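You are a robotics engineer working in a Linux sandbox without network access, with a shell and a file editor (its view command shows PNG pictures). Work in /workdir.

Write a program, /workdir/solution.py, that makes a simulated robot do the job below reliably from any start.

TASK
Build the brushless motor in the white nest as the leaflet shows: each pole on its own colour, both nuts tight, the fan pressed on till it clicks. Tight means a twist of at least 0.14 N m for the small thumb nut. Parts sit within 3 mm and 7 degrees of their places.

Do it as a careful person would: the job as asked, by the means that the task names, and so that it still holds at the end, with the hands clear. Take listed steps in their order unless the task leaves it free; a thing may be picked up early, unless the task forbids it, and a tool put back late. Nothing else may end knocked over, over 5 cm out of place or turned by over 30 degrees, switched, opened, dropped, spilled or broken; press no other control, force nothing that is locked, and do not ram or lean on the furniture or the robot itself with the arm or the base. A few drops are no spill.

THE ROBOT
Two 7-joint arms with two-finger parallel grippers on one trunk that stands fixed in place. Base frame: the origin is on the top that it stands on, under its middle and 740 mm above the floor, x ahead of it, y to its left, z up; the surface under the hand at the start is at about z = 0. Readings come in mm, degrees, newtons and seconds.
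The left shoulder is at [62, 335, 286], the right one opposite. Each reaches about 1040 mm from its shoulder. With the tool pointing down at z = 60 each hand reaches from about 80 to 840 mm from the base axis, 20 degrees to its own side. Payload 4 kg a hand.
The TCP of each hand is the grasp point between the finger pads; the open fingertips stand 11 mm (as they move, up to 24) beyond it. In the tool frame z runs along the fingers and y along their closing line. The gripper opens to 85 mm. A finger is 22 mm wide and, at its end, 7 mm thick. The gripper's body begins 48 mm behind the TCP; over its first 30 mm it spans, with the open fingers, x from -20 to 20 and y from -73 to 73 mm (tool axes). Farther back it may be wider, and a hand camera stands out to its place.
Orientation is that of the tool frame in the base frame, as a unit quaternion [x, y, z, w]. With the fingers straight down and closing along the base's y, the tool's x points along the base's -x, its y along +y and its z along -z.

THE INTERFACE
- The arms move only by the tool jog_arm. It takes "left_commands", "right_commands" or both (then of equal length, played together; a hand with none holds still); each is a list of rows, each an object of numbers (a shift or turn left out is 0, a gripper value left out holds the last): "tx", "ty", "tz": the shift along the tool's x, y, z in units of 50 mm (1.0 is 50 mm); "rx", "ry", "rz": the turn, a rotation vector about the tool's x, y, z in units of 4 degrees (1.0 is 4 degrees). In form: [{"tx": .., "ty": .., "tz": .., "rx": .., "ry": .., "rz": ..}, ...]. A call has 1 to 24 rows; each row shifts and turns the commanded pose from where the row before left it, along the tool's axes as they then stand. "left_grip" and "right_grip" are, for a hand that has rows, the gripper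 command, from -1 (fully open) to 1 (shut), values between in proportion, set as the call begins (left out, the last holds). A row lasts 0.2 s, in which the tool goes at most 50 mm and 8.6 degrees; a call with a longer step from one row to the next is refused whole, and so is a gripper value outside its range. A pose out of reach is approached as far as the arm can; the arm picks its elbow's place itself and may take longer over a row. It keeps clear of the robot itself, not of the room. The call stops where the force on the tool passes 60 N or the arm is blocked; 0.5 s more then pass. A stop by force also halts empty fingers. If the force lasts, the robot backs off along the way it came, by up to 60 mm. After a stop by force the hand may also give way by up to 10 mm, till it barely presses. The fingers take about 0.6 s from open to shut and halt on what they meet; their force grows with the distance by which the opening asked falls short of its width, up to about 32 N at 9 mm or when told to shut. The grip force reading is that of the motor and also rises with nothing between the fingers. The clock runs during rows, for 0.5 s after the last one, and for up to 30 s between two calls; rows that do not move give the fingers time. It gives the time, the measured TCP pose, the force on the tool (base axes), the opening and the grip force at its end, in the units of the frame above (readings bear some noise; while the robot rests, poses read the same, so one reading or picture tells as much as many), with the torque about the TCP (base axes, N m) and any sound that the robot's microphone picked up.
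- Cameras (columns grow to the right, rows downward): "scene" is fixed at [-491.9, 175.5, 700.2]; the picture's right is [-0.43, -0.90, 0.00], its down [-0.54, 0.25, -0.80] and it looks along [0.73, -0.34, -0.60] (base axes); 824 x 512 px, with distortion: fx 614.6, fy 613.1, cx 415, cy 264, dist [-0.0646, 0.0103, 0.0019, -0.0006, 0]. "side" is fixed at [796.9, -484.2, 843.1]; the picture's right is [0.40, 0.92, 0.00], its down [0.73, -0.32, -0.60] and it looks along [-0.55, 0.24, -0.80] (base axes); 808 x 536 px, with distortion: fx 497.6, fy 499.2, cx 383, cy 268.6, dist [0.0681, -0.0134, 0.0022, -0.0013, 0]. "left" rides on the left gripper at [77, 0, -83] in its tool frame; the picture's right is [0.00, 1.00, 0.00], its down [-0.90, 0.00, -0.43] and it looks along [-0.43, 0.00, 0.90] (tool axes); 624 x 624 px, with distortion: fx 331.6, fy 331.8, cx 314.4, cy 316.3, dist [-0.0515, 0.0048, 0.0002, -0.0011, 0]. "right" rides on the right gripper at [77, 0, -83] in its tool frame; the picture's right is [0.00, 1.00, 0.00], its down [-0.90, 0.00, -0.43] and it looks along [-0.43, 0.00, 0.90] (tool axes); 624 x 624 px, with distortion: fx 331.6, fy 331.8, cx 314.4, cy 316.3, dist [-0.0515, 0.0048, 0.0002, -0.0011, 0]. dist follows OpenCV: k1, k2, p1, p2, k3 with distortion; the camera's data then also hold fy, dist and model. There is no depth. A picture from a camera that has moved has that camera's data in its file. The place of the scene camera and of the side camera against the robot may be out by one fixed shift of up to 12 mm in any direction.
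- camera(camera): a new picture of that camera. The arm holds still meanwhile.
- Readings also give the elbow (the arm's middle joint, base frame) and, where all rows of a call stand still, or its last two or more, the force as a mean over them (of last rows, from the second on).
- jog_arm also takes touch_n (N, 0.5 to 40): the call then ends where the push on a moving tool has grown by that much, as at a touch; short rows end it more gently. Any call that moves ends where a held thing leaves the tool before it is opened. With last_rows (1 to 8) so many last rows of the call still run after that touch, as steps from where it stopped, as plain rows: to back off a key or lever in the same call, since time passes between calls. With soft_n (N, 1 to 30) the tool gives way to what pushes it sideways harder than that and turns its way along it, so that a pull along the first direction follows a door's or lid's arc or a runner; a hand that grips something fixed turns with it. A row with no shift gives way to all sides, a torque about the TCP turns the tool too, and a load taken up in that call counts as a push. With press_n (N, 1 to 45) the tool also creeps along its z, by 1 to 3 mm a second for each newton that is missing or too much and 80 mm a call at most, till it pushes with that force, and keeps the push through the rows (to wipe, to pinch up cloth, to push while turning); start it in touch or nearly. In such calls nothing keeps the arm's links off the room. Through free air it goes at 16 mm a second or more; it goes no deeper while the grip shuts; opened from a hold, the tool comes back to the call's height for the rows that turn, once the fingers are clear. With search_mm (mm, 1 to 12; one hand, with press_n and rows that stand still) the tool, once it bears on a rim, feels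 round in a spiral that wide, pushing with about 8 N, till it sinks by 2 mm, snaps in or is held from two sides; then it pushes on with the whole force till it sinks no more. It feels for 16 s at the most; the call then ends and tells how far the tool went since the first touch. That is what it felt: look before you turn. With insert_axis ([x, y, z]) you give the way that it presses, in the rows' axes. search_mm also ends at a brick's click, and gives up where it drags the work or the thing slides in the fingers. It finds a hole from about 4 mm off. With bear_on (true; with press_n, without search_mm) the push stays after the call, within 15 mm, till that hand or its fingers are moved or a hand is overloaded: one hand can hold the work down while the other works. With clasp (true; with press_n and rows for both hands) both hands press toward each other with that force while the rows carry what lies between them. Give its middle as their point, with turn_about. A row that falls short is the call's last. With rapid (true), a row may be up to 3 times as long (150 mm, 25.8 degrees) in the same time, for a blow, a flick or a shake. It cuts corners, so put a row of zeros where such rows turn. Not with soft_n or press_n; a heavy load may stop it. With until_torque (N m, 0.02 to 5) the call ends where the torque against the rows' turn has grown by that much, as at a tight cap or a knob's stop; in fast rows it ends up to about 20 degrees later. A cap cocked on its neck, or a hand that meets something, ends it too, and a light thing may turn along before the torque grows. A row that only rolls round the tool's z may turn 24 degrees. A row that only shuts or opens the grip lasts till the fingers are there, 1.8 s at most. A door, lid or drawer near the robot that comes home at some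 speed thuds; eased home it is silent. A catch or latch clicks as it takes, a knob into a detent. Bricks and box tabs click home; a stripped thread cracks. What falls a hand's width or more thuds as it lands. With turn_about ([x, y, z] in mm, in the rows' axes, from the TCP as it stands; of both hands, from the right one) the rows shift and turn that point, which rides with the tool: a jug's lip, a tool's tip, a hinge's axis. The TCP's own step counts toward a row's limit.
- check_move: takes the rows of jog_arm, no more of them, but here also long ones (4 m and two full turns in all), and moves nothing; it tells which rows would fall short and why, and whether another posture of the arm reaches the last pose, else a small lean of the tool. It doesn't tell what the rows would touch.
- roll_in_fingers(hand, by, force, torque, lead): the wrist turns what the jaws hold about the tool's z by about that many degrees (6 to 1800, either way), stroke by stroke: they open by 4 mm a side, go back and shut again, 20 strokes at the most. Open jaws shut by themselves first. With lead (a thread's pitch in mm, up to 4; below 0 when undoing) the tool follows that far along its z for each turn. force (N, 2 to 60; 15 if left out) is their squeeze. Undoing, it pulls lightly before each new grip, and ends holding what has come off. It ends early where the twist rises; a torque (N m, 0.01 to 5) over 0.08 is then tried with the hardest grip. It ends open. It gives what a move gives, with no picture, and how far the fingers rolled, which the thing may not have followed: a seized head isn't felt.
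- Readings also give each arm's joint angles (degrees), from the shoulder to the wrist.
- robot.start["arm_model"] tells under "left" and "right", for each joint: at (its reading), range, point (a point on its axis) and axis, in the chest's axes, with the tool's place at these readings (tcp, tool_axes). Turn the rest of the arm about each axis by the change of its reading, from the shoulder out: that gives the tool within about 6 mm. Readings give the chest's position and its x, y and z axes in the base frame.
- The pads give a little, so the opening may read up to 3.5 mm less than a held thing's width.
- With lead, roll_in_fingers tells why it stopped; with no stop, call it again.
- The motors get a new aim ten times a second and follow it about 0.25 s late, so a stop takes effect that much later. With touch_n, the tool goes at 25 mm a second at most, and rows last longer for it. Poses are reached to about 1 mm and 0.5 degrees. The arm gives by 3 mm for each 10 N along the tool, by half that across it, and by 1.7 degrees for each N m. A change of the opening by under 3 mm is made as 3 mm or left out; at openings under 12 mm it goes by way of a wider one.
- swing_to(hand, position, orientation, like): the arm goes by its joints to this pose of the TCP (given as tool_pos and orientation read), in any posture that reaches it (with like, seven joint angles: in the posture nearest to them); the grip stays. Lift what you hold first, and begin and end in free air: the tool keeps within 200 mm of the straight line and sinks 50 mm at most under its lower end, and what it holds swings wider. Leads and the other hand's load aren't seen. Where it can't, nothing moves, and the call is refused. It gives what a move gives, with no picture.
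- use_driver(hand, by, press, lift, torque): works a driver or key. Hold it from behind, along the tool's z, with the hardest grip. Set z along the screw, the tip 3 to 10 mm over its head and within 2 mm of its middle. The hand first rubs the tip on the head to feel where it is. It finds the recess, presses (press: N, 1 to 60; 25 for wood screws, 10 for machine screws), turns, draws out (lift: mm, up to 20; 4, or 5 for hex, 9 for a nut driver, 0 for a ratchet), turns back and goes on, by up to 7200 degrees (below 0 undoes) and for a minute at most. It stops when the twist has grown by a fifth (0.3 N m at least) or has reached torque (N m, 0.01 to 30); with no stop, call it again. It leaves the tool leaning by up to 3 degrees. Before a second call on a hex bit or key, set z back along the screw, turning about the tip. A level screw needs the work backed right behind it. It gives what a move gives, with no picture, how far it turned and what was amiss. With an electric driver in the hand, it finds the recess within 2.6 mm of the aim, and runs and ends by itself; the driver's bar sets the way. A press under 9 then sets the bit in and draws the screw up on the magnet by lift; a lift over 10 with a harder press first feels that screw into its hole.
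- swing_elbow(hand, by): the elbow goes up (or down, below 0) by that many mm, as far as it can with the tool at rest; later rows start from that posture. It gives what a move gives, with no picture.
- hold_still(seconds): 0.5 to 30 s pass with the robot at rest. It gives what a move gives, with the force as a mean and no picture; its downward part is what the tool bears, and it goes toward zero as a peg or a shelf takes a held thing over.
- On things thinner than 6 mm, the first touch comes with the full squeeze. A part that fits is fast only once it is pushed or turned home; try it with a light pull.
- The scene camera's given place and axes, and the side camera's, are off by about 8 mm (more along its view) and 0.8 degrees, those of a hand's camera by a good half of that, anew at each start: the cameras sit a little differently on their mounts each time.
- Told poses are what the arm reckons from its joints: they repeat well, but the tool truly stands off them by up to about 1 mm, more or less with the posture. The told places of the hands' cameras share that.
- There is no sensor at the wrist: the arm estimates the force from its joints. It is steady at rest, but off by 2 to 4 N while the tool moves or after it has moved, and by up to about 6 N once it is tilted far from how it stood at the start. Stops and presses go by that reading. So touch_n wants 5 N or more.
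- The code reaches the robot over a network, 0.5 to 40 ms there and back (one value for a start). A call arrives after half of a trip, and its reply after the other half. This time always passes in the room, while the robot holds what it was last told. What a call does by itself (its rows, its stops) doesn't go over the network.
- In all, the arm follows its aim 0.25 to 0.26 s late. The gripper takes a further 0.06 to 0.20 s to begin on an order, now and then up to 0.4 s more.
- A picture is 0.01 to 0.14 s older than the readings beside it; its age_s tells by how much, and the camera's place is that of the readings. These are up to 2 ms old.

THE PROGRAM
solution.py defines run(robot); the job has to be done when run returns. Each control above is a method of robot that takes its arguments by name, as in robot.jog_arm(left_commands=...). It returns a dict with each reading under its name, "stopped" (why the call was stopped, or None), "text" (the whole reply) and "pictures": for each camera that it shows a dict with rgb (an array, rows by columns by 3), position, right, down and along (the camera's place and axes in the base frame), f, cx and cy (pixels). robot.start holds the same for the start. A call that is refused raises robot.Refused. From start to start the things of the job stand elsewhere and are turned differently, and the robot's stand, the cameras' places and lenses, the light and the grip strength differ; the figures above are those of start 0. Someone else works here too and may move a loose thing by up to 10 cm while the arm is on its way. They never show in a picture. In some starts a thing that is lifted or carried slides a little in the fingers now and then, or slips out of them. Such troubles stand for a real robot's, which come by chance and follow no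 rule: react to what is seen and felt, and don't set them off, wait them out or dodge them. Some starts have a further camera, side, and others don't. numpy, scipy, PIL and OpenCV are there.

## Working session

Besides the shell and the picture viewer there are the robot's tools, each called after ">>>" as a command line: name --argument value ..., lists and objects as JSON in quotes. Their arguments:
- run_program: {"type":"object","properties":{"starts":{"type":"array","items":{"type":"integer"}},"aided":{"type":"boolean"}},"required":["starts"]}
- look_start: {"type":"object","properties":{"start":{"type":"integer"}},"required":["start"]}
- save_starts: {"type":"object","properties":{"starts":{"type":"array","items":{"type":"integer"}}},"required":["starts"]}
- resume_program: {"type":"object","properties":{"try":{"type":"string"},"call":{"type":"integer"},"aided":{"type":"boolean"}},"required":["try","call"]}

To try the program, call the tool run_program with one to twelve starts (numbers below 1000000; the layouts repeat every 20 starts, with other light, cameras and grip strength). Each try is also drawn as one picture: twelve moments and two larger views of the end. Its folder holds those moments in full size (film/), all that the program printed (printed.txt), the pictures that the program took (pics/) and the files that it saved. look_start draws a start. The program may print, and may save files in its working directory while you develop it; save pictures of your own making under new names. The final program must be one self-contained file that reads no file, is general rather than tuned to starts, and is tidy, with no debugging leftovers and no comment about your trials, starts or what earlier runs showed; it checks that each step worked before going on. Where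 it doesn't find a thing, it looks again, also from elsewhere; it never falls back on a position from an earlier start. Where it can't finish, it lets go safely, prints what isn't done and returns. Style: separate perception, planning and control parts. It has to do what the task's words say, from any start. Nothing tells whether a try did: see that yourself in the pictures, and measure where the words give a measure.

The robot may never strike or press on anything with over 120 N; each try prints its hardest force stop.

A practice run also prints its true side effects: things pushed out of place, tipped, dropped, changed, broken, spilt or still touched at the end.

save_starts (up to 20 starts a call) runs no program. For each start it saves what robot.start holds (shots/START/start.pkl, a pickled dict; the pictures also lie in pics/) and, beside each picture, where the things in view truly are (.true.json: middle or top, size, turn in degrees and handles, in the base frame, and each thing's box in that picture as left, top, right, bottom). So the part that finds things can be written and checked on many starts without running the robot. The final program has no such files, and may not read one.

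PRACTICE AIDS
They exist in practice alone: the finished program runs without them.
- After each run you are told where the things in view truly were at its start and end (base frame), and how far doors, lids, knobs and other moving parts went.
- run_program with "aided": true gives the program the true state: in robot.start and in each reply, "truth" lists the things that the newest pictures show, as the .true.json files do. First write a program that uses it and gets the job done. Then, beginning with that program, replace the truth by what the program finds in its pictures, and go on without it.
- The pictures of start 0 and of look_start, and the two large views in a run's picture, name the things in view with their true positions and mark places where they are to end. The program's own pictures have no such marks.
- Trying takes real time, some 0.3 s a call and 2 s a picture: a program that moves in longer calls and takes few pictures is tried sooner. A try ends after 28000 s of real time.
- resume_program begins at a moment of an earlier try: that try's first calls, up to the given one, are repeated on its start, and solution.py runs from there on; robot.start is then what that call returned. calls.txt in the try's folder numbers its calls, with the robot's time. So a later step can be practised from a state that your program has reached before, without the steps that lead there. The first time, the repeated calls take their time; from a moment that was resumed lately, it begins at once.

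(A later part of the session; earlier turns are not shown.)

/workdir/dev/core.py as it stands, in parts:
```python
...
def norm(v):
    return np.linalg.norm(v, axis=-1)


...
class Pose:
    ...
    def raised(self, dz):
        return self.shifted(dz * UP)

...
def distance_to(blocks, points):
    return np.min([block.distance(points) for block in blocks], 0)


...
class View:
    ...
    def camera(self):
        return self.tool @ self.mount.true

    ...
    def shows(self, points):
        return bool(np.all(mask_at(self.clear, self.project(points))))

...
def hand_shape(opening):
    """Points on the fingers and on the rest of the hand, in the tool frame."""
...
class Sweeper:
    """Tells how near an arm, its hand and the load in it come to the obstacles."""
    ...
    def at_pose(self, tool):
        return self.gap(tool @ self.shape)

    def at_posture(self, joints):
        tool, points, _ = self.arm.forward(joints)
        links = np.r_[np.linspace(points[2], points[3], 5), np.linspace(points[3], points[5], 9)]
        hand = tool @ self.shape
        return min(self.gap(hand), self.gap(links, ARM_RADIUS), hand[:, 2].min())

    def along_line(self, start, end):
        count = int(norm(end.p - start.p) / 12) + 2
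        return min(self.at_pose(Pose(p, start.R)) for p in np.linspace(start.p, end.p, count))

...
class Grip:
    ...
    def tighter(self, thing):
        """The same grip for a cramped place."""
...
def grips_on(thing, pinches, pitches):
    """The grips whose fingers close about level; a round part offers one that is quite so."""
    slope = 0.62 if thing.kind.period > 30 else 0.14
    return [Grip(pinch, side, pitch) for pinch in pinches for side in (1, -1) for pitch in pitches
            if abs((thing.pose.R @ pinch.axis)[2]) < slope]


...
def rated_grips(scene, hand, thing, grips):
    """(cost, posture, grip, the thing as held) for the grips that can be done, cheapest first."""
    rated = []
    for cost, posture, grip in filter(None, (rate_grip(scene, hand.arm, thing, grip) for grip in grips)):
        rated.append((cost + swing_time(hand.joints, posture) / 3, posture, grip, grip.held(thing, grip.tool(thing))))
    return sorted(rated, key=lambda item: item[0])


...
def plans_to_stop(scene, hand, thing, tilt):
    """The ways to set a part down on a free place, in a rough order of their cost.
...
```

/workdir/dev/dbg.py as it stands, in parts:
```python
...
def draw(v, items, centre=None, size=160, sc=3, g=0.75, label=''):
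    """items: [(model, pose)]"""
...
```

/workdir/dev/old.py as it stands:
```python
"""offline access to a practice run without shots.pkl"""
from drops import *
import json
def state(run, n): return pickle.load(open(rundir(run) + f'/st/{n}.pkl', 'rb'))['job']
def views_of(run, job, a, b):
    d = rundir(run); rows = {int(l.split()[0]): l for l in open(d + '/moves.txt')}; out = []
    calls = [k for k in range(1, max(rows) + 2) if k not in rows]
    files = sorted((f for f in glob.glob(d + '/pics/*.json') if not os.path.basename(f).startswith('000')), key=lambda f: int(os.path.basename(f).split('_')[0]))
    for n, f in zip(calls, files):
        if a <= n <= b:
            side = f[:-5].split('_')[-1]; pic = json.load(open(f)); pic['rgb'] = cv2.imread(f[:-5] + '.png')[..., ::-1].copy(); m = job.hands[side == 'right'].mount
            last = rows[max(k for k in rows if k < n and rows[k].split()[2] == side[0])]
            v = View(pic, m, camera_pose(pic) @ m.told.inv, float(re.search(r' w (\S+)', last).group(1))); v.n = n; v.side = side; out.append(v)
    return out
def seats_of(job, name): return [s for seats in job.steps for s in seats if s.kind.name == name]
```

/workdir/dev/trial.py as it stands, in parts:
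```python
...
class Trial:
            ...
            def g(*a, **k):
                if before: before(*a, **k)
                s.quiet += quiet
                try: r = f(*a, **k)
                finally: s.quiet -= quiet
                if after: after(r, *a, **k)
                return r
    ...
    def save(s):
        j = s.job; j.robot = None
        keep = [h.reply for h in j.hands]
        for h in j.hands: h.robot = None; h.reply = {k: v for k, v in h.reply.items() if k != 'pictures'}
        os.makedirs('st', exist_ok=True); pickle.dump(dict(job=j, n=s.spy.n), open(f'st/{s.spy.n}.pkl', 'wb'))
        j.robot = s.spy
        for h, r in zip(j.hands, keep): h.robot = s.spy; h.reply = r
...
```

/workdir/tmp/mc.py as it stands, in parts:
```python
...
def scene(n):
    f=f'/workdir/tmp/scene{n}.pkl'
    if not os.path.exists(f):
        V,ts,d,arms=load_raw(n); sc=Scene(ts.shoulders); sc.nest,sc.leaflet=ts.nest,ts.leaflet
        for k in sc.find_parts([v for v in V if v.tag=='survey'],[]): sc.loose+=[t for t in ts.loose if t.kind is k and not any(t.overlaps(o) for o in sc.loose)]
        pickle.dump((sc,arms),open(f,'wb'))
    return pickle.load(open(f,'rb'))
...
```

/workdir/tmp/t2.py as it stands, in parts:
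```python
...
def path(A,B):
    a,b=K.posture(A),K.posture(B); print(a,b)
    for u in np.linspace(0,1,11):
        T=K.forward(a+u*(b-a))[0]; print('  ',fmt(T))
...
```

>>> run_program --starts '[181,183,184,189,191,193]' --aided true

```text
start 181: the program ran to its end; ended at 602 s after 337 calls; force stops 0; side effects: bl rotor is still touched; picture: runs/040_start181/film.png
truly, at the start (base frame, mm): front flange middle [105.0, 141.0, 36.0], turned 31.0 degrees; red stator pole middle [377.0, -349.0, 18.0], turned 121.0 degrees; yellow stator pole middle [306.0, 70.0, 18.0], turned -144.0 degrees; blue stator pole middle [420.0, -463.0, 18.0], turned 136.0 degrees; red stator pole middle [214.0, -55.0, 18.0], turned -36.0 degrees; yellow stator pole middle [414.0, -173.0, 18.0], turned -56.0 degrees; blue stator pole middle [422.0, -128.0, 18.0], turned 65.0 degrees; magnet rotor middle [395.0, 75.0, 56.0], turned -90.0 degrees; connection ring middle [326.0, 248.0, 6.0], turned -148.0 degrees; stator housing middle [178.0, 243.0, 24.0], turned 161.0 degrees; rear bearing middle [456.0, -55.0, 4.0], turned 125.0 degrees; rear flange middle [463.0, -313.0, 5.0], turned -113.0 degrees; small thumb nut middle [292.0, -447.0, 7.0], turned 172.0 degrees; small thumb nut middle [135.0, -109.0, 7.0], turned 32.0 degrees; cooling fan middle [220.0, 38.0, 8.0], turned 51.0 degrees; leaflet middle [632.0, -22.0, 133.0], turned -99.0 degrees
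truly, at the end (base frame, mm): front flange middle [300.0, -50.0, 68.0], turned -90.0 degrees; red stator pole middle [290.0, -34.0, 58.0], turned 121.0 degrees; yellow stator pole middle [281.0, -51.0, 58.0], turned -179.0 degrees; blue stator pole middle [309.0, -34.0, 58.0], turned 61.0 degrees; red stator pole middle [309.0, -66.0, 58.0], turned -60.0 degrees; yellow stator pole middle [318.0, -50.0, 58.0], turned 1.0 degrees; blue stator pole middle [291.0, -66.0, 58.0], turned -121.0 degrees; magnet rotor middle [298.0, 3.0, 221.0], turned 84.0 degrees; connection ring middle [326.0, 248.0, 6.0], turned -148.0 degrees; stator housing middle [178.0, 243.0, 24.0], turned 161.0 degrees; rear bearing middle [456.0, -55.0, 4.0], turned 125.0 degrees; rear flange middle [463.0, -313.0, 5.0], turned -113.0 degrees; small thumb nut middle [292.0, -447.0, 7.0], turned 172.0 degrees; small thumb nut middle [135.0, -109.0, 7.0], turned 32.0 degrees; cooling fan middle [220.0, 38.0, 8.0], turned 51.0 degrees; leaflet middle [632.0, -22.0, 133.0], turned -99.0 degrees
263 Trouble: dropped rotor
327 Trouble: it found no way there; nothing moved
329 Trouble: there is no free place for the rotor
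331 Trouble: there is no free place for the rotor
333 Trouble: there is no free place for the rotor
335 Trouble: there is no free place for the rotor
337 Not done: rotor, connection ring, housing, bearing, rear flange, thumb nut, thumb nut, fan

start 183: the program ran to its end; ended at 1071 s after 445 calls; force stops 0; side effects: none; picture: runs/040_start183/film.png
truly, at the start (base frame, mm): front flange middle [210.0, 193.0, 36.0], turned -128.0 degrees; red stator pole middle [232.0, -250.0, 18.0], turned 87.0 degrees; yellow stator pole middle [167.0, -21.0, 18.0], turned -141.0 degrees; blue stator pole middle [466.0, -104.0, 18.0], turned 166.0 degrees; red stator pole middle [256.0, -161.0, 8.0], turned 46.0 degrees; yellow stator pole middle [492.0, -18.0, 18.0], turned -84.0 degrees; blue stator pole middle [304.0, -342.0, 18.0], turned 43.0 degrees; magnet rotor middle [395.0, 175.0, 56.0], turned -90.0 degrees; connection ring middle [443.0, 460.0, 6.0], turned -59.0 degrees; stator housing middle [382.0, 288.0, 24.0], turned 30.0 degrees; rear bearing middle [246.0, -315.0, 4.0], turned -67.0 degrees; rear flange middle [471.0, -266.0, 5.0], turned 8.0 degrees; small thumb nut middle [150.0, -317.0, 7.0], turned 26.0 degrees; small thumb nut middle [426.0, -22.0, 7.0], turned 88.0 degrees; cooling fan middle [259.0, 332.0, 8.0], turned 140.0 degrees; leaflet middle [643.0, -7.0, 133.0], turned -92.0 degrees
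truly, at the end (base frame, mm): front flange middle [300.0, 50.0, 68.0], turned -90.0 degrees; red stator pole middle [309.0, 34.0, 58.0], turned -61.0 degrees; yellow stator pole middle [282.0, 50.0, 58.0], turned 180.0 degrees; blue stator pole middle [310.0, 66.0, 58.0], turned 61.0 degrees; red stator pole middle [256.0, -161.0, 8.0], turned 46.0 degrees; yellow stator pole middle [319.0, 49.0, 58.0], turned -1.0 degrees; blue stator pole middle [291.0, 34.0, 58.0], turned -121.0 degrees; magnet rotor middle [395.0, 175.0, 56.0], turned -90.0 degrees; connection ring middle [443.0, 460.0, 6.0], turned -59.0 degrees; stator housing middle [382.0, 288.0, 24.0], turned 30.0 degrees; rear bearing middle [246.0, -315.0, 4.0], turned -67.0 degrees; rear flange middle [471.0, -266.0, 5.0], turned 8.0 degrees; small thumb nut middle [150.0, -317.0, 7.0], turned 26.0 degrees; small thumb nut middle [426.0, -22.0, 7.0], turned 88.0 degrees; cooling fan middle [259.0, 332.0, 8.0], turned 140.0 degrees
211 Trouble: no red pole was found that a hand can take
256 Trouble: no red pole was found that a hand can take
303 Trouble: no red pole was found that a hand can take
348 Trouble: no red pole was found that a hand can take
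394 Trouble: no red pole was found that a hand can take
440 Trouble: no red pole was found that a hand can take
445 Not done: red pole, rotor, connection ring, housing, bearing, rear flange, thumb nut, thumb nut, fan

start 184: the program ran to its end; ended at 2459 s after 1141 calls; force stops 1, the hardest at 60 N; side effects: none; picture: runs/040_start184/film.png
truly, at the start (base frame, mm): front flange middle [427.0, 323.0, 36.0], turned -134.0 degrees; red stator pole middle [244.0, -134.0, 6.0], turned 78.0 degrees; yellow stator pole middle [415.0, -16.0, 18.0], turned 139.0 degrees; blue stator pole middle [426.0, -154.0, 18.0], turned 64.0 degrees; red stator pole middle [330.0, -128.0, 22.0], turned -27.0 degrees; yellow stator pole middle [485.0, -186.0, 18.0], turned -63.0 degrees; blue stator pole middle [138.0, 52.0, 18.0], turned -150.0 degrees; magnet rotor middle [395.0, 175.0, 56.0], turned -90.0 degrees; connection ring middle [252.0, 148.0, 6.0], turned -113.0 degrees; stator housing middle [383.0, 450.0, 24.0], turned 144.0 degrees; rear bearing middle [472.0, 28.0, 4.0], turned 20.0 degrees; rear flange middle [268.0, -312.0, 5.0], turned -45.0 degrees; small thumb nut middle [191.0, 105.0, 7.0], turned 1.0 degrees; small thumb nut middle [177.0, -61.0, 7.0], turned 111.0 degrees; cooling fan middle [128.0, 232.0, 8.0], turned 47.0 degrees; leaflet middle [637.0, 6.0, 133.0], turned -97.0 degrees
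truly, at the end (base frame, mm): front flange middle [300.0, 50.0, 68.0], turned 90.0 degrees; red stator pole middle [308.0, 34.0, 58.0], turned -60.0 degrees; yellow stator pole middle [281.0, 50.0, 58.0], turned 180.0 degrees; blue stator pole middle [309.0, 66.0, 58.0], turned 60.0 degrees; red stator pole middle [291.0, 66.0, 58.0], turned 119.0 degrees; yellow stator pole middle [318.0, 50.0, 58.0], turned 0.0 degrees; blue stator pole middle [290.0, 34.0, 58.0], turned -120.0 degrees; magnet rotor middle [300.0, 50.0, 64.0], turned -93.0 degrees; connection ring middle [300.0, 50.0, 78.0], turned -90.0 degrees; stator housing middle [300.0, 50.0, 64.0], turned 8.0 degrees; rear bearing middle [300.0, 50.0, 90.0], turned 19.0 degrees; rear flange middle [293.0, -44.0, 7.0], turned 31.0 degrees; small thumb nut middle [191.0, 105.0, 7.0], turned 1.0 degrees; small thumb nut middle [177.0, -61.0, 7.0], turned 111.0 degrees; cooling fan middle [128.0, 232.0, 8.0], turned 47.0 degrees
107 Trouble: the red pole slipped out of the fingers
302 Trouble: the yellow pole slipped out of the fingers
545 Trouble: dropped connection ring
621 Trouble: the connection ring is not where it was
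671 Trouble: the rotor is not where it was
779 Trouble: dropped bearing
893 Trouble: dropped rear flange
949 Trouble: the fingers did not close on the rear flange
998 Trouble: no rear flange was found that a hand can take
1045 Trouble: no rear flange was found that a hand can take
1091 Trouble: no rear flange was found that a hand can take
1136 Trouble: no rear flange was found that a hand can take
1141 Not done: rear flange, thumb nut, thumb nut, fan

start 189: the program ran to its end; ended at 1973 s after 865 calls; force stops 0; side effects: none; picture: runs/040_start189/film.png
truly, at the start (base frame, mm): front flange middle [315.0, 349.0, 36.0], turned 18.0 degrees; red stator pole middle [227.0, -133.0, 18.0], turned -91.0 degrees; yellow stator pole middle [368.0, -309.0, 22.0], turned -40.0 degrees; blue stator pole middle [436.0, -49.0, 18.0], turned -49.0 degrees; red stator pole middle [389.0, -110.0, 18.0], turned -38.0 degrees; yellow stator pole middle [179.0, -203.0, 18.0], turned 47.0 degrees; blue stator pole middle [383.0, -53.0, 18.0], turned -159.0 degrees; magnet rotor middle [395.0, 75.0, 56.0], turned -90.0 degrees; connection ring middle [312.0, 215.0, 6.0], turned -99.0 degrees; stator housing middle [163.0, -14.0, 24.0], turned 106.0 degrees; rear bearing middle [246.0, 163.0, 4.0], turned -178.0 degrees; rear flange middle [558.0, -313.0, 5.0], turned -71.0 degrees; small thumb nut middle [199.0, -362.0, 7.0], turned 86.0 degrees; small thumb nut middle [164.0, -271.0, 7.0], turned -76.0 degrees; cooling fan middle [412.0, 300.0, 8.0], turned 68.0 degrees; leaflet middle [610.0, 77.0, 133.0], turned -96.0 degrees
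truly, at the end (base frame, mm): front flange middle [300.0, -50.0, 68.0], turned -90.0 degrees; red stator pole middle [291.0, -33.0, 58.0], turned 120.0 degrees; yellow stator pole middle [282.0, -50.0, 58.0], turned 179.0 degrees; blue stator pole middle [310.0, -34.0, 58.0], turned 59.0 degrees; red stator pole middle [310.0, -66.0, 58.0], turned -61.0 degrees; yellow stator pole middle [319.0, -50.0, 58.0], turned 0.0 degrees; blue stator pole middle [291.0, -66.0, 58.0], turned -121.0 degrees; magnet rotor middle [301.0, -50.0, 64.0], turned 90.0 degrees; connection ring middle [301.0, -50.0, 78.0], turned -91.0 degrees; stator housing middle [301.0, -50.0, 64.0], turned 107.0 degrees; rear bearing middle [300.0, -50.0, 90.0], turned -171.0 degrees; rear flange middle [301.0, -50.0, 93.0], turned -89.0 degrees; small thumb nut middle [300.0, -14.0, 104.0], turned 35.0 degrees; small thumb nut middle [301.0, -86.0, 104.0], turned -148.0 degrees; cooling fan middle [301.0, -50.0, 112.0], turned 23.0 degrees
275 Trouble: dropped rotor
340 Trouble: the rotor is not where it was
595 Trouble: dropped thumb nut
777 Trouble: dropped fan
865 The motor is built.

start 191: the program ran to its end; ended at 1575 s after 712 calls; force stops 0; side effects: bl rotor is still touched; picture: runs/040_start191/film.png
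truly, at the start (base frame, mm): front flange middle [225.0, 163.0, 36.0], turned 63.0 degrees; red stator pole middle [257.0, -32.0, 6.0], turned 168.0 degrees; yellow stator pole middle [451.0, 206.0, 18.0], turned -18.0 degrees; blue stator pole middle [464.0, 40.0, 18.0], turned -112.0 degrees; red stator pole middle [428.0, -7.0, 18.0], turned 138.0 degrees; yellow stator pole middle [407.0, 48.0, 18.0], turned -35.0 degrees; blue stator pole middle [133.0, 35.0, 18.0], turned -66.0 degrees; magnet rotor middle [395.0, 175.0, 56.0], turned -90.0 degrees; connection ring middle [392.0, 340.0, 6.0], turned -46.0 degrees; stator housing middle [171.0, 333.0, 24.0], turned -79.0 degrees; rear bearing middle [312.0, 182.0, 4.0], turned -61.0 degrees; rear flange middle [437.0, -288.0, 5.0], turned -123.0 degrees; small thumb nut middle [105.0, -208.0, 7.0], turned -100.0 degrees; small thumb nut middle [399.0, -119.0, 7.0], turned 29.0 degrees; cooling fan middle [289.0, 265.0, 8.0], turned 57.0 degrees; leaflet middle [625.0, -49.0, 133.0], turned -90.0 degrees
truly, at the end (base frame, mm): front flange middle [300.0, 50.0, 68.0], turned 90.0 degrees; red stator pole middle [291.0, 66.0, 58.0], turned 121.0 degrees; yellow stator pole middle [318.0, 50.0, 58.0], turned -1.0 degrees; blue stator pole middle [291.0, 34.0, 58.0], turned -120.0 degrees; red stator pole middle [309.0, 34.0, 58.0], turned -60.0 degrees; yellow stator pole middle [281.0, 51.0, 58.0], turned 179.0 degrees; blue stator pole middle [309.0, 66.0, 58.0], turned 60.0 degrees; magnet rotor middle [12.0, 617.0, 271.0], turned 103.0 degrees; connection ring middle [317.0, 128.0, 12.0], turned 35.0 degrees; stator housing middle [171.0, 333.0, 24.0], turned -79.0 degrees; rear bearing middle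 [312.0, 182.0, 4.0], turned -61.0 degrees; rear flange middle [437.0, -288.0, 5.0], turned -123.0 degrees; small thumb nut middle [105.0, -208.0, 7.0], turned -100.0 degrees; small thumb nut middle [399.0, -119.0, 7.0], turned 29.0 degrees; cooling fan middle [289.0, 265.0, 8.0], turned 57.0 degrees
153 Trouble: the red pole slipped out of the fingers
407 Trouble: dropped connection ring
470 Trouble: no yellow pole was found that a hand can take
510 Trouble: the arm was stopped on its way
588 Trouble: a rotor is not in its seat
637 Trouble: the rotor is not where it was
707 Trouble: no blue pole was found that a hand can take
712 Not done: blue pole, rotor, connection ring, housing, bearing, rear flange, thumb nut, thumb nut, fan

start 193: the program ran to its end; ended at 2461 s after 1032 calls; force stops 0; side effects: none; picture: runs/040_start193/film.png
truly, at the start (base frame, mm): front flange middle [307.0, 49.0, 36.0], turned -148.0 degrees; red stator pole middle [25.0, -260.0, 18.0], turned 22.0 degrees; blue stator pole middle [229.0, -114.0, 22.0], turned 110.0 degrees; red stator pole middle [297.0, -52.0, 6.0], turned -76.0 degrees; yellow stator pole middle [139.0, 9.0, 18.0], turned -33.0 degrees; blue stator pole middle [35.0, -155.0, 18.0], turned 142.0 degrees; magnet rotor middle [295.0, 175.0, 56.0], turned -90.0 degrees; connection ring middle [242.0, 261.0, 6.0], turned 104.0 degrees; stator housing middle [335.0, 292.0, 24.0], turned 29.0 degrees; rear flange middle [354.0, -295.0, 5.0], turned 138.0 degrees; small thumb nut middle [129.0, -171.0, 7.0], turned -36.0 degrees; small thumb nut middle [110.0, -102.0, 7.0], turned 73.0 degrees; cooling fan middle [-25.0, 273.0, 8.0], turned 130.0 degrees; leaflet middle [522.0,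 -1.0, 133.0], turned -97.0 degrees; parts bin middle [605.0, -430.0, 30.0], turned -87.0 degrees
truly, at the end (base frame, mm): front flange middle [200.0, 50.0, 68.0], turned -90.0 degrees; red stator pole middle [191.0, 66.0, 58.0], turned 120.0 degrees; blue stator pole middle [209.0, 66.0, 58.0], turned 59.0 degrees; red stator pole middle [210.0, 34.0, 58.0], turned -61.0 degrees; yellow stator pole middle [219.0, 50.0, 58.0], turned -2.0 degrees; blue stator pole middle [191.0, 34.0, 58.0], turned -120.0 degrees; magnet rotor middle [200.0, 50.0, 64.0], turned -115.0 degrees; connection ring middle [200.0, 50.0, 78.0], turned 119.0 degrees; stator housing middle [200.0, 50.0, 64.0], turned 164.0 degrees; rear bearing middle [200.0, 50.0, 90.0], turned 34.0 degrees; rear flange middle [200.0, 50.0, 93.0], turned 90.0 degrees; small thumb nut middle [200.0, 14.0, 104.0], turned 84.0 degrees; small thumb nut middle [200.0, 86.0, 104.0], turned 29.0 degrees; cooling fan middle [200.0, 50.0, 112.0], turned 100.0 degrees
307 Trouble: the rotor is not where it was
408 Trouble: dropped housing
590 Trouble: dropped rear flange
668 Trouble: the fingers did not close on the thumb nut
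732 Trouble: dropped thumb nut
924 Trouble: no clear way was found
1032 The motor is built.
```

```bash
cd /workdir; grep -vE "^    [0-9]+ (measure_load|nest_in|width|feel|check)" runs/040_start183/log.txt | cut -c1-190 | sed -n 1,45p
```

```text
calib left [300.1  50.2   0. ] [-3.5  5.3  3.4] 6
calib right [299.   50.1   0. ] [-1.3 -0.2 -0.6] 6
parts 69 missing [] lying [('red pole', array([ 256., -161.,    7.]))]
pockets ['red', 'yellow', 'blue']
--- 69 t160 front flange r [209. 193.  37.] pitch 0 w56/72 c13
    72 look front flange: [-0.1  0.3 -0.1] 0deg s0.69 l333 truth-est [ 0.8 -0.4 -0.7] dyaw -0 tilt 0
--- 91 t220 yellow pole r [167. -21.  18.] pitch 0 w12/28 c3
    95 look yellow pole: [-1.  -0.5  0.1] 1deg s1.00 l118 truth-est [ 1.   0.5 -0.1] dyaw -0 tilt 0
--- 113 t246 blue pole r [ 466. -103.   18.] pitch 0 w12/28 c7
    117 look blue pole: [-0.8  0.1  0.1] 0deg s0.97 l120 truth-est [ 1.2 -0.7 -0.1] dyaw -1 tilt 0
--- 135 t278 red pole l [ 232. -250.   18.] pitch 0 w12/28 c10
    142 look red pole: [0.4 0.2 0. ] 1deg s1.00 l124 truth-est [-0.7  0.2 -0.2] dyaw 0 tilt 0
--- 160 t327 yellow pole l [492. -17.  18.] pitch 0 w12/28 c5
    163 look yellow pole: [ 0.  -0.2  0.1] 1deg s1.00 l123 truth-est [ 0.2 -0.9  0.1] dyaw 0 tilt 0
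--- 185 t357 blue pole l [ 304. -342.   18.] pitch 0 w12/28 c22
    189 look blue pole: [-0.1  0.1  0.1] 0deg s1.00 l123 truth-est [ 0.1  0.1 -0.2] dyaw -0 tilt 0
PRINT 211 Trouble: no red pole was found that a hand can take
FREE 211
    221 inspect red pole None s0.27 truth-est [ 18.6 -32.6   0.1] dyaw 179 tilt 0
    221 inspect yellow pole [0.9 0.6 0.3] tilt 1.3 d1.2 s0.99 truth-est [ 1.1 -0.2  0.1] dyaw -0 tilt 0
    221 inspect blue pole [0.7 0.4 0.1] tilt 0.8 d1.2 s0.98 truth-est [0.6 0.3 0.1] dyaw -1 tilt 0
    221 inspect red pole [-0.4  0.5 -0.3] tilt 0.5 d0.6 s0.99 truth-est [-0.4  0.3  0.1] dyaw -1 tilt 0
    221 inspect yellow pole [-0.5 -0.7  0.3] tilt 0.8 d0.8 s1.00 truth-est [ 0.1 -1.2  0.1] dyaw -1 tilt 0
    221 inspect blue pole [-0.2 -0.2  0.4] tilt 0.9 d0.7 s1.00 truth-est [ 0.6 -0.6  0.1] dyaw 1 tilt 0
parts 256 missing [] lying [('red pole', array([ 255., -162.,    7.]))]
PRINT 256 Trouble: no red pole was found that a hand can take
FREE 256
    266 inspect red pole None s0.23 truth-est [ 19.7 -32.5   0. ] dyaw 179 tilt 0
    266 inspect yellow pole [ 0.6 -0.2  0.2] tilt 1.3 d1.5 s0.99 truth-est [2.2 0.  0. ] dyaw -0 tilt 0
    266 inspect blue pole [ 0.8  0.6 -0. ] tilt 0.4 d1.4 s0.99 truth-est [1.7 0.5 0. ] dyaw -1 tilt 0
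    266 inspect red pole [0.2 0.4 0.4] tilt 0.4 d0.7 s1.00 truth-est [0.7 0.4 0. ] dyaw -1 tilt 0
    266 inspect yellow pole [ 0.4 -0.1  0.4] tilt 0.9 d0.7 s0.95 truth-est [ 1.2 -1.1  0. ] dyaw -1 tilt 0
    266 inspect blue pole [0.2 0.3 0.4] tilt 0.7 d0.6 s0.99 truth-est [ 1.7 -0.5  0. ] dyaw 1 tilt 0
parts 303 missing [] lying [('red pole', array([ 255., -162.,    7.]))]
PRINT 303 Trouble: no red pole was found that a hand can take
FREE 303
    313 inspect red pole None s0.28 truth-est [ 18.4 -32.7   0.3] dyaw 179 tilt 0
    313 inspect yellow pole [0.6 0.3 0.2] tilt 0.6 d1.0 s0.99 truth-est [ 0.9 -0.2  0.3] dyaw 0 tilt 0
    313 inspect blue pole [0.  0.5 0. ] tilt 1.0 d1.1 s0.98 truth-est [0.4 0.2 0.3] dyaw -1 tilt 0
    313 inspect red pole [-0.6  0.4 -0.3] tilt 0.6 d0.6 s0.99 truth-est [-0.6  0.2  0.3] dyaw -1 tilt 0
    313 inspect yellow pole [-0.4 -0.4  0.3] tilt 0.6 d0.8 s1.00 truth-est [-0.1 -1.2  0.3] dyaw -1 tilt 0
    313 inspect blue pole [ 0.1 -0.3  0.4] tilt 0.5 d0.5 s1.00 truth-est [ 0.4 -0.7  0.3] dyaw 1 tilt 0
parts 348 missing [] lying [('red pole', array([ 255., -161.,    7.]))]
PRINT 348 Trouble: no red pole was found that a hand can take
FREE 348
```

```bash
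cd /workdir; sed -n '/^DROP/,$p' runs/040_start181/log.txt | cut -c1-220 | head -40; sed -n '/^32[0-9] /p' runs/040_start181/moves.txt | cut -c1-200
```

```text
DROP 262 rotor [359.  28. 172.]
PRINT 263 Trouble: dropped rotor
FREE 263
    273 inspect rotor None s0.34 truth-est [ 14.5 124.7 -52.8] dyaw 0 tilt 90
    273 inspect red pole [ 0.  -1.1  0.3] tilt 1.1 d0.9 s1.00 truth-est [-0.   0.2  0.2] dyaw 1 tilt 0
    273 inspect yellow pole [ 0.9 -0.5  0.3] tilt 0.8 d0.8 s0.98 truth-est [ 0.5 -0.3  0.2] dyaw 1 tilt 0
    273 inspect blue pole [ 0.9  0.2 -0. ] tilt 0.5 d0.8 s0.99 truth-est [1.1 1.1 0.2] dyaw -1 tilt 0
    273 inspect red pole [-0.   0.2 -0. ] tilt 0.7 d0.7 s1.00 truth-est [0.1 1.2 0.2] dyaw 0 tilt 0
    273 inspect yellow pole [-0.4 -0.3 -0.4] tilt 1.3 d1.0 s0.99 truth-est [-0.5  0.7  0.2] dyaw 1 tilt 0
    273 inspect blue pole [ 0.  -0.5  0.7] tilt 0.8 d0.9 s0.99 truth-est [-0.   0.3  0.2] dyaw 1 tilt 0
parts 308 missing [] lying [('rotor', array([314.,  74.,  11.]))]
--- 308 t536 rotor l [314.  74.  11.] pitch 0 w6/22 c8
    312 look rotor: [ 0.2  0.6 -0.3] 0deg s0.69 l514 truth-est [ 0.1 -0.9 -0.2] dyaw 0 tilt 90
    318 width 6.0
    319 measure_load rotor: [-0.2 -0.2 -0. ] -0.0deg s0.50 l576
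PRINT 327 Trouble: it found no way there; nothing moved
FREE 327
PRINT 329 Trouble: there is no free place for the rotor
FREE 329
PRINT 331 Trouble: there is no free place for the rotor
FREE 331
PRINT 333 Trouble: there is no free place for the rotor
FREE 333
PRINT 335 Trouble: there is no free place for the rotor
FREE 335
PRINT 337 Not done: rotor, connection ring, housing, bearing, rear flange, thumb nut, thumb nut, fan
END 337 t602 real 819
320 jog_a l  at [301.  106.7  63.9] F [-0.8 -1.7 -0.5] w 6.0 t 578.9  
321 jog_a l  at [300.8 106.7  94. ] F [-0.1 -0.2 -2.4] w 6.0 t 582.5  
322 swing l  at [282.3 121.   97. ] F [-1.6 -2.  -1.2] w 6.0 t 585.0  
324 swing l  at [300.8  52.2 144.1] F [-2.1 -1.6 -1.7] w 6.0 t 586.6  
326 swing l  at [288.7  -3.1 173.2] F [-2.4 -1.1 -0.6] w 6.0 t 587.8  
328 jog_a l  at [289.   -2.7 173.2] F [-2.3 -1.1 -0.4] w 6.0 t 588.7  
329 jog_a l  at [289.2  -2.4 258.5] F [-0.7 -2.4 -0.1] w 6.0 t 590.4  
```

```bash
cd /workdir; ls runs/040_start183/st | tr '\n' ' '; cat > tmp/p1.py <<'EOF'
import sys; sys.path.insert(0,'/workdir/dev')
from drops2 import *
from old import state, views_of, seats_of
job=state('040_start183',211); sc=job.scene
th=next(t for t in sc.loose if t.kind.name=='red pole'); print(th.middle, th.pose.R.round(2), 'tray',sc.tray.p,sc.tray.yaw)
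seat=next(s for s in seats_of(job,'red pole') if s not in job.done)
for h in job.hands:
    h.arm.shunned=[]
    r=rated_grips(sc,h,th,grips_on(th,th.kind.pinches,PITCHES))
    print(h.side,len(r),[(round(c),g.pinch.width,g.pinch.skew,g.side,g.pitch,g.opening) for c,_,g,_ in r[:14]])
    for tilt in (0,None):
        t0=time.time(); P=list(itertools.islice(plans_to_stop(sc,h,th,tilt),15)); print(tilt,len(P),[(p.pose.p[:2].round().tolist(),p.grip.pitch,p.grip.pinch.width) for p in P[:15:3]],time.time()-t0)
V=views_of('040_start183',job,222,256)
V=sorted([v for v in V if v.shows(th.points)],key=lambda v:norm(v.camera.p-th.middle))[:4]
save([draw(v,[(th.kind.model,th.pose)],size=110,sc=3) for v in V],4)
EOF
python3 tmp/p1.py
```

```text
113.pkl 135.pkl 160.pkl 185.pkl 211.pkl 256.pkl 303.pkl 348.pkl 394.pkl 440.pkl 69.pkl 91.pkl [ 255.55 -161.33    7.28] [[ 0.08  0.23 -0.97]
 [ 0.21 -0.96 -0.2 ]
 [-0.97 -0.19 -0.13]] tray [ 318.6  -141.27    0.  ] 89.78400448305746
left 0 []
0 0 [] 0.2933168411254883
None 0 [] 0.7786028385162354
right 0 []
0 0 [] 0.06602811813354492
None 0 [] 0.41356468200683594
```

View /workdir/tmp/a.png

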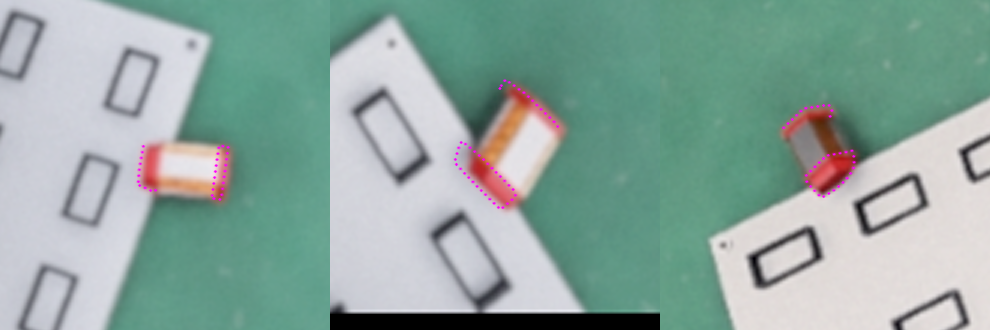

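```bash
cd /workdir; cat > tmp/why.py <<'EOF'
import sys; sys.path.insert(0,'/workdir/dev')
from drops2 import *
from old import state, views_of, seats_of
def why(scene,arm,thing,grip):
    tool, approach = grip.tool(thing), grip.approach(thing)
    postures = list(itertools.takewhile(arm.can_use, map(arm.posture, (tool, approach, tool.raised(30)))))
    if len(postures) < 3 or np.ptp(postures, axis=0)[6] > 40: return 'reach'
    obstacles = scene.obstacles(arm, without=[thing]); out=''
    for penalty, grip in enumerate((grip, *grip.tighter(thing))):
        tool = grip.tool(thing)
        fingers, body = (tool @ points for points in hand_shape(round(grip.opening)))
        sweeper = Sweeper(arm, obstacles, grip.opening)
        out+=f' [body-thing {distance_to(thing.blocks, body).min():.1f} body z {body[:,2].min():.1f} fing z {fingers[:,2].min():.1f} at {sweeper.at_pose(tool):.1f} line {sweeper.along_line(tool, approach):.1f} post {sweeper.at_posture(postures[1]):.1f} lift {Sweeper(arm, obstacles, grip.pinch.width).along_line(tool, tool.raised(30)):.1f}]'
    return out
def report(job,th,pitches=(0,30,50,-30)):
    for h in job.hands:
        h.arm.shunned=[]
        for g in grips_on(th,th.kind.pinches,pitches):
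            w=why(job.scene,h.arm,th,g)
            if w!='reach': print(h.side[0],g.pinch.width,g.pinch.centre,g.pinch.skew,g.side,g.pitch,w)
EOF
python3 - <<'EOF'
import sys; sys.path.insert(0,'/workdir/tmp')
from why import *
job=state('040_start183',211); th=next(t for t in job.scene.loose if t.kind.name=='red pole'); print(th.bottom)
report(job,th,(0,50))
EOF
```

```text
-2.424618907155491
l 24 [ 2.6  0.  22. ] 0.0 1 0  [body-thing 26.7 body z 39.0 fing z 0.0 at -1.5 line -1.5 post 48.0 lift -0.4] [body-thing 23.8 body z 38.1 fing z -0.9 at -0.6 line -0.6 post 47.1 lift -0.4]
l 24 [ 2.6  0.  22. ] 0.0 1 50  [body-thing 18.8 body z 18.7 fing z -0.5 at -0.7 line -0.7 post 34.5 lift -0.7] [body-thing 15.4 body z 18.1 fing z -1.1 at -0.4 line -0.4 post 33.9 lift -0.7]
l 24 [ 2.6  0.  22. ] 0.0 -1 0  [body-thing 26.7 body z 39.0 fing z 0.0 at -1.5 line -1.5 post 48.0 lift -0.4] [body-thing 23.8 body z 38.1 fing z -0.9 at -0.6 line -0.6 post 47.1 lift -0.4]
l 24 [ 2.6  0.  22. ] 0.0 -1 50  [body-thing 24.7 body z 18.7 fing z -0.5 at -0.4 line -0.4 post -0.2 lift -0.4] [body-thing 21.9 body z 18.1 fing z -1.1 at -0.4 line -0.4 post -0.2 lift -0.4]
l 24 [ 2.6  0.  15. ] 0.0 1 0  [body-thing 26.8 body z 39.6 fing z 0.6 at -1.9 line -1.9 post 48.0 lift -0.6] [body-thing 23.9 body z 38.6 fing z -0.4 at -1.1 line -1.1 post 47.0 lift -0.6]
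l 24 [ 2.6  0.  15. ] 0.0 1 50  [body-thing 23.0 body z 18.7 fing z -0.5 at -1.3 line -1.3 post 31.1 lift -0.9] [body-thing 20.0 body z 18.1 fing z -1.1 at -0.6 line -0.6 post 30.5 lift -0.9]
l 24 [ 2.6  0.  15. ] 0.0 -1 0  [body-thing 26.8 body z 39.6 fing z 0.6 at -1.9 line -1.9 post 48.0 lift -0.6] [body-thing 23.9 body z 38.6 fing z -0.4 at -1.1 line -1.1 post 47.0 lift -0.6]
l 24 [ 2.6  0.  15. ] 0.0 -1 50  [body-thing 20.2 body z 18.7 fing z -0.5 at -0.6 line -0.6 post -0.6 lift -0.6] [body-thing 17.0 body z 18.1 fing z -1.1 at -0.5 line -0.6 post -0.6 lift -0.6]
l 36 [ 2.5  0.  18. ] 0.0 -1 0  [body-thing 25.9 body z 40.1 fing z 1.1 at -1.4 line -1.4 post 48.0 lift -0.3] [body-thing 22.8 body z 38.6 fing z -0.4 at -1.1 line -1.1 post 46.5 lift -0.3]
l 36 [-2.5  0.  18. ] 0.0 -1 0  [body-thing 30.0 body z 45.0 fing z 6.0 at 2.0 line 2.0 post 48.0 lift -0.3] [body-thing 27.3 body z 43.5 fing z 4.5 at 0.5 line 0.5 post 46.5 lift -0.3]
r 24 [ 2.6  0.  15. ] 0.0 1 0  [body-thing 26.8 body z 39.6 fing z 0.6 at -1.9 line -1.9 post 48.0 lift -0.6] [body-thing 23.9 body z 38.6 fing z -0.4 at -1.1 line -1.1 post 47.0 lift -0.6]
r 24 [ 2.6  0.  15. ] 0.0 -1 0  [body-thing 26.8 body z 39.6 fing z 0.6 at -1.9 line -1.9 post 48.0 lift -0.6] [body-thing 23.9 body z 38.6 fing z -0.4 at -1.1 line -1.1 post 47.0 lift -0.6]
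```

```bash
cd /workdir; sed -n '/^DROP/,$p' runs/040_start189/log.txt | grep -vE "inspect .* pole|nest_in" | cut -c1-170 | awk '/^--- .*(connection|housing|bearing|rear flange)/{skip=1} /^DROP|^--- .*(rotor|nut|fan)/{skip=0} !skip' | grep -vE "roll z|  ! " | head -70
```

```text
DROP 274 rotor [357.  26. 174.]
PRINT 275 Trouble: dropped rotor
FREE 275
    285 inspect rotor None s0.36 truth-est [ -5.3 145.  -53.1] dyaw 0 tilt 90
STRAIGHTEN 285 blue pole
    301 inspect rotor None s0.38 truth-est [ -5.2 144.8 -53. ] dyaw 0 tilt 90
parts 336 missing [] lying [('rotor', array([296.,  95.,  11.]))]
--- 336 t638 rotor r [296.  95.  11.] pitch 20 w6/22 c11
    340 look rotor: [-1.1 -0.4 -0.1] 0deg s0.45 l460 truth-est [ 0.5  0.2 -0. ] dyaw 0 tilt 90
PRINT 340 Trouble: the rotor is not where it was
FREE 340
    350 inspect rotor None s0.36 truth-est [ -4.7 145.2 -53.1] dyaw 0 tilt 90
parts 387 missing [] lying [('rotor', array([295.,  95.,  11.]))]
--- 387 t783 rotor l [295.  95.  11.] pitch 0 w6/22 c6
    391 look rotor: [-0.4 -1.3 -0.2] 2deg s0.49 l478 truth-est [ 0.7 -0.4 -0. ] dyaw 0 tilt 90
    397 width 5.5
    398 measure_load rotor: [ 1.9 -0.1 -0. ] -0.3deg s0.39 l502
    403 measure_load rotor: [0.  0.1 1.6] -0.0deg s0.29 l504
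    407 feel hit [-0.1  0.2  0.4] F[-1.  0.  1.]
    411 check rotor False [-4.1  0.   0.5] -0.0deg s0.79 l168 truth-est [-0.1 -0.   0. ] dyaw 0 tilt 0
    419 inspect rotor [-1.9 -1.7  2.6] tilt 1.7 d2.8 s0.69 truth-est [-0.4 -0.2 -0.1] dyaw 0 tilt 0
--- 559 t1050 thumb nut r [ 164. -270.    6.] -> stop [ 470. -220.    0.] tilt 0 pitch -40 w20/36 c29
    563 look thumb nut: [-1.  -0.8 -0.2] 1deg s0.89 l110 truth-est [ 0.6 -0.2  0.7] dyaw 0 tilt 0
    569 width 19.2
    570 measure_load thumb nut: [ 2.1 -0.   0. ] -0.0deg s0.64 l82
    574 measure_load thumb nut: [-0.   0.  -0.2] -0.0deg s1.00 l81
    578 feel hit [ 476.8 -232.5   25.6] F[ 4. -0. -0.]
--- 581 t1107 thumb nut r [ 470. -220.    6.] pitch 0 w20/36 c8
    585 look thumb nut: [ 0.6 -2.3  0. ] 1deg s0.98 l99 truth-est [ 0.4 -0.7  0.5] dyaw 0 tilt 0
    591 width 19.9
    592 measure_load thumb nut: [-0.6 -0.1  0. ] 0.0deg s1.00 l84
DROP 594 thumb nut [ 451. -207.  109.]
PRINT 595 Trouble: dropped thumb nut
FREE 595
    605 inspect thumb nut None s0.24 truth-est [ 152.1 -193.8  -97.6] dyaw 0 tilt 0
    605 inspect thumb nut None s0.19 truth-est [ 152.5 -121.8  -97.6] dyaw 0 tilt 0
    605 inspect rear flange [-0.  -0.1 -0.7] tilt 0.7 d1.1 s0.82 truth-est [ 0.3  0.2 -0.6] dyaw 0 tilt 0
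parts 640 missing [] lying []
--- 640 t1228 thumb nut l [ 452. -208.    6.] pitch 0 w20/36 c9
    643 look thumb nut: [0.4 0.1 0. ] 1deg s1.00 l92 truth-est [-0.4 -0.5  0.6] dyaw 0 tilt 0
    649 width 19.9
    650 measure_load thumb nut: [-0.3 -0.   0. ] 0.0deg s1.00 l84
    653 measure_load thumb nut: [-0. -0. -0.] 0.1deg s0.82 l84
    657 feel hit [-0.   0.   3.9] F[-1. -1.  0.]
    690 check thumb nut True [-0.6 -0.3  0. ] -0.1deg s0.93 l111 truth-est [-0.4  0.2 -0.5] dyaw 0 tilt 0
--- 690 t1490 thumb nut l [ 198. -361.    6.] -> stop [ 170. -240.    0.] tilt 0 pitch 20 w20/36 c23
    694 look thumb nut: [ 0.9 -0.3  0. ] 0deg s1.00 l112 truth-est [-0.1 -0.6  0.5] dyaw 0 tilt 0
    700 width 19.9
    701 measure_load thumb nut: [0.5 0.  0. ] -0.0deg s0.97 l88
    705 measure_load thumb nut: [-0.  -0.   0.4] -0.1deg s0.86 l88
    709 feel hit [ 175.2 -240.2   26.9] F[ 0. -0. -1.]
--- 712 t1545 thumb nut l [ 170. -240.    6.] pitch 0 w20/36 c11
    716 look thumb nut: [-1.4  0.1  0. ] 2deg s0.99 l100 truth-est [ 0.4 -0.1  0.5] dyaw 0 tilt 0
    722 width 19.9
    723 measure_load thumb nut: [-0.3 -0.1  0. ] 0.0deg s1.00 l84
    727 measure_load thumb nut: [-0. -0.  0.] 0.0deg s1.00 l84
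    731 feel hit [-0.1 -0.1  4. ] F[-1.  2.  1.]
    764 check thumb nut True [-0.4 -0.2  0.1] 0.0deg s0.95 l110 truth-est [-0.3 -0.3 -0.5] dyaw 0 tilt 0
    764 check thumb nut True [0.2 0.  0.1] 0.0deg s1.00 l134 truth-est [ 0.8 -0.3 -0.5] dyaw 0 tilt 0
--- 764 t1789 fan l [412. 301.   7.] pitch 0 w44/60 c4
    767 look fan: [-0.5 -0.3  0. ] 1deg s0.97 l108 truth-est [ 0.3 -0.3  0.6] dyaw 0 tilt 0
    773 width 43.2
    774 measure_load fan: [-0.2 -0.   0. ] -0.2deg s0.90 l129
DROP 776 fan [338.  73. 138.]
PRINT 777 Trouble: dropped fan
FREE 777
    787 inspect fan None s0.33 truth-est [  38.8  139.8 -103.6] dyaw 0 tilt 0
    787 inspect thumb nut [ 0.3 -0.3 -0.4] tilt 1.3 d0.7 s0.99 truth-est [ 0.  -0.2 -0.6] dyaw 0 tilt 0
    787 inspect thumb nut [ 0.4 -0.2 -0.6] tilt 1.1 d1.0 s0.99 truth-est [ 0.7 -0.2 -0.6] dyaw 0 tilt 0
parts 823 missing [] lying []
```

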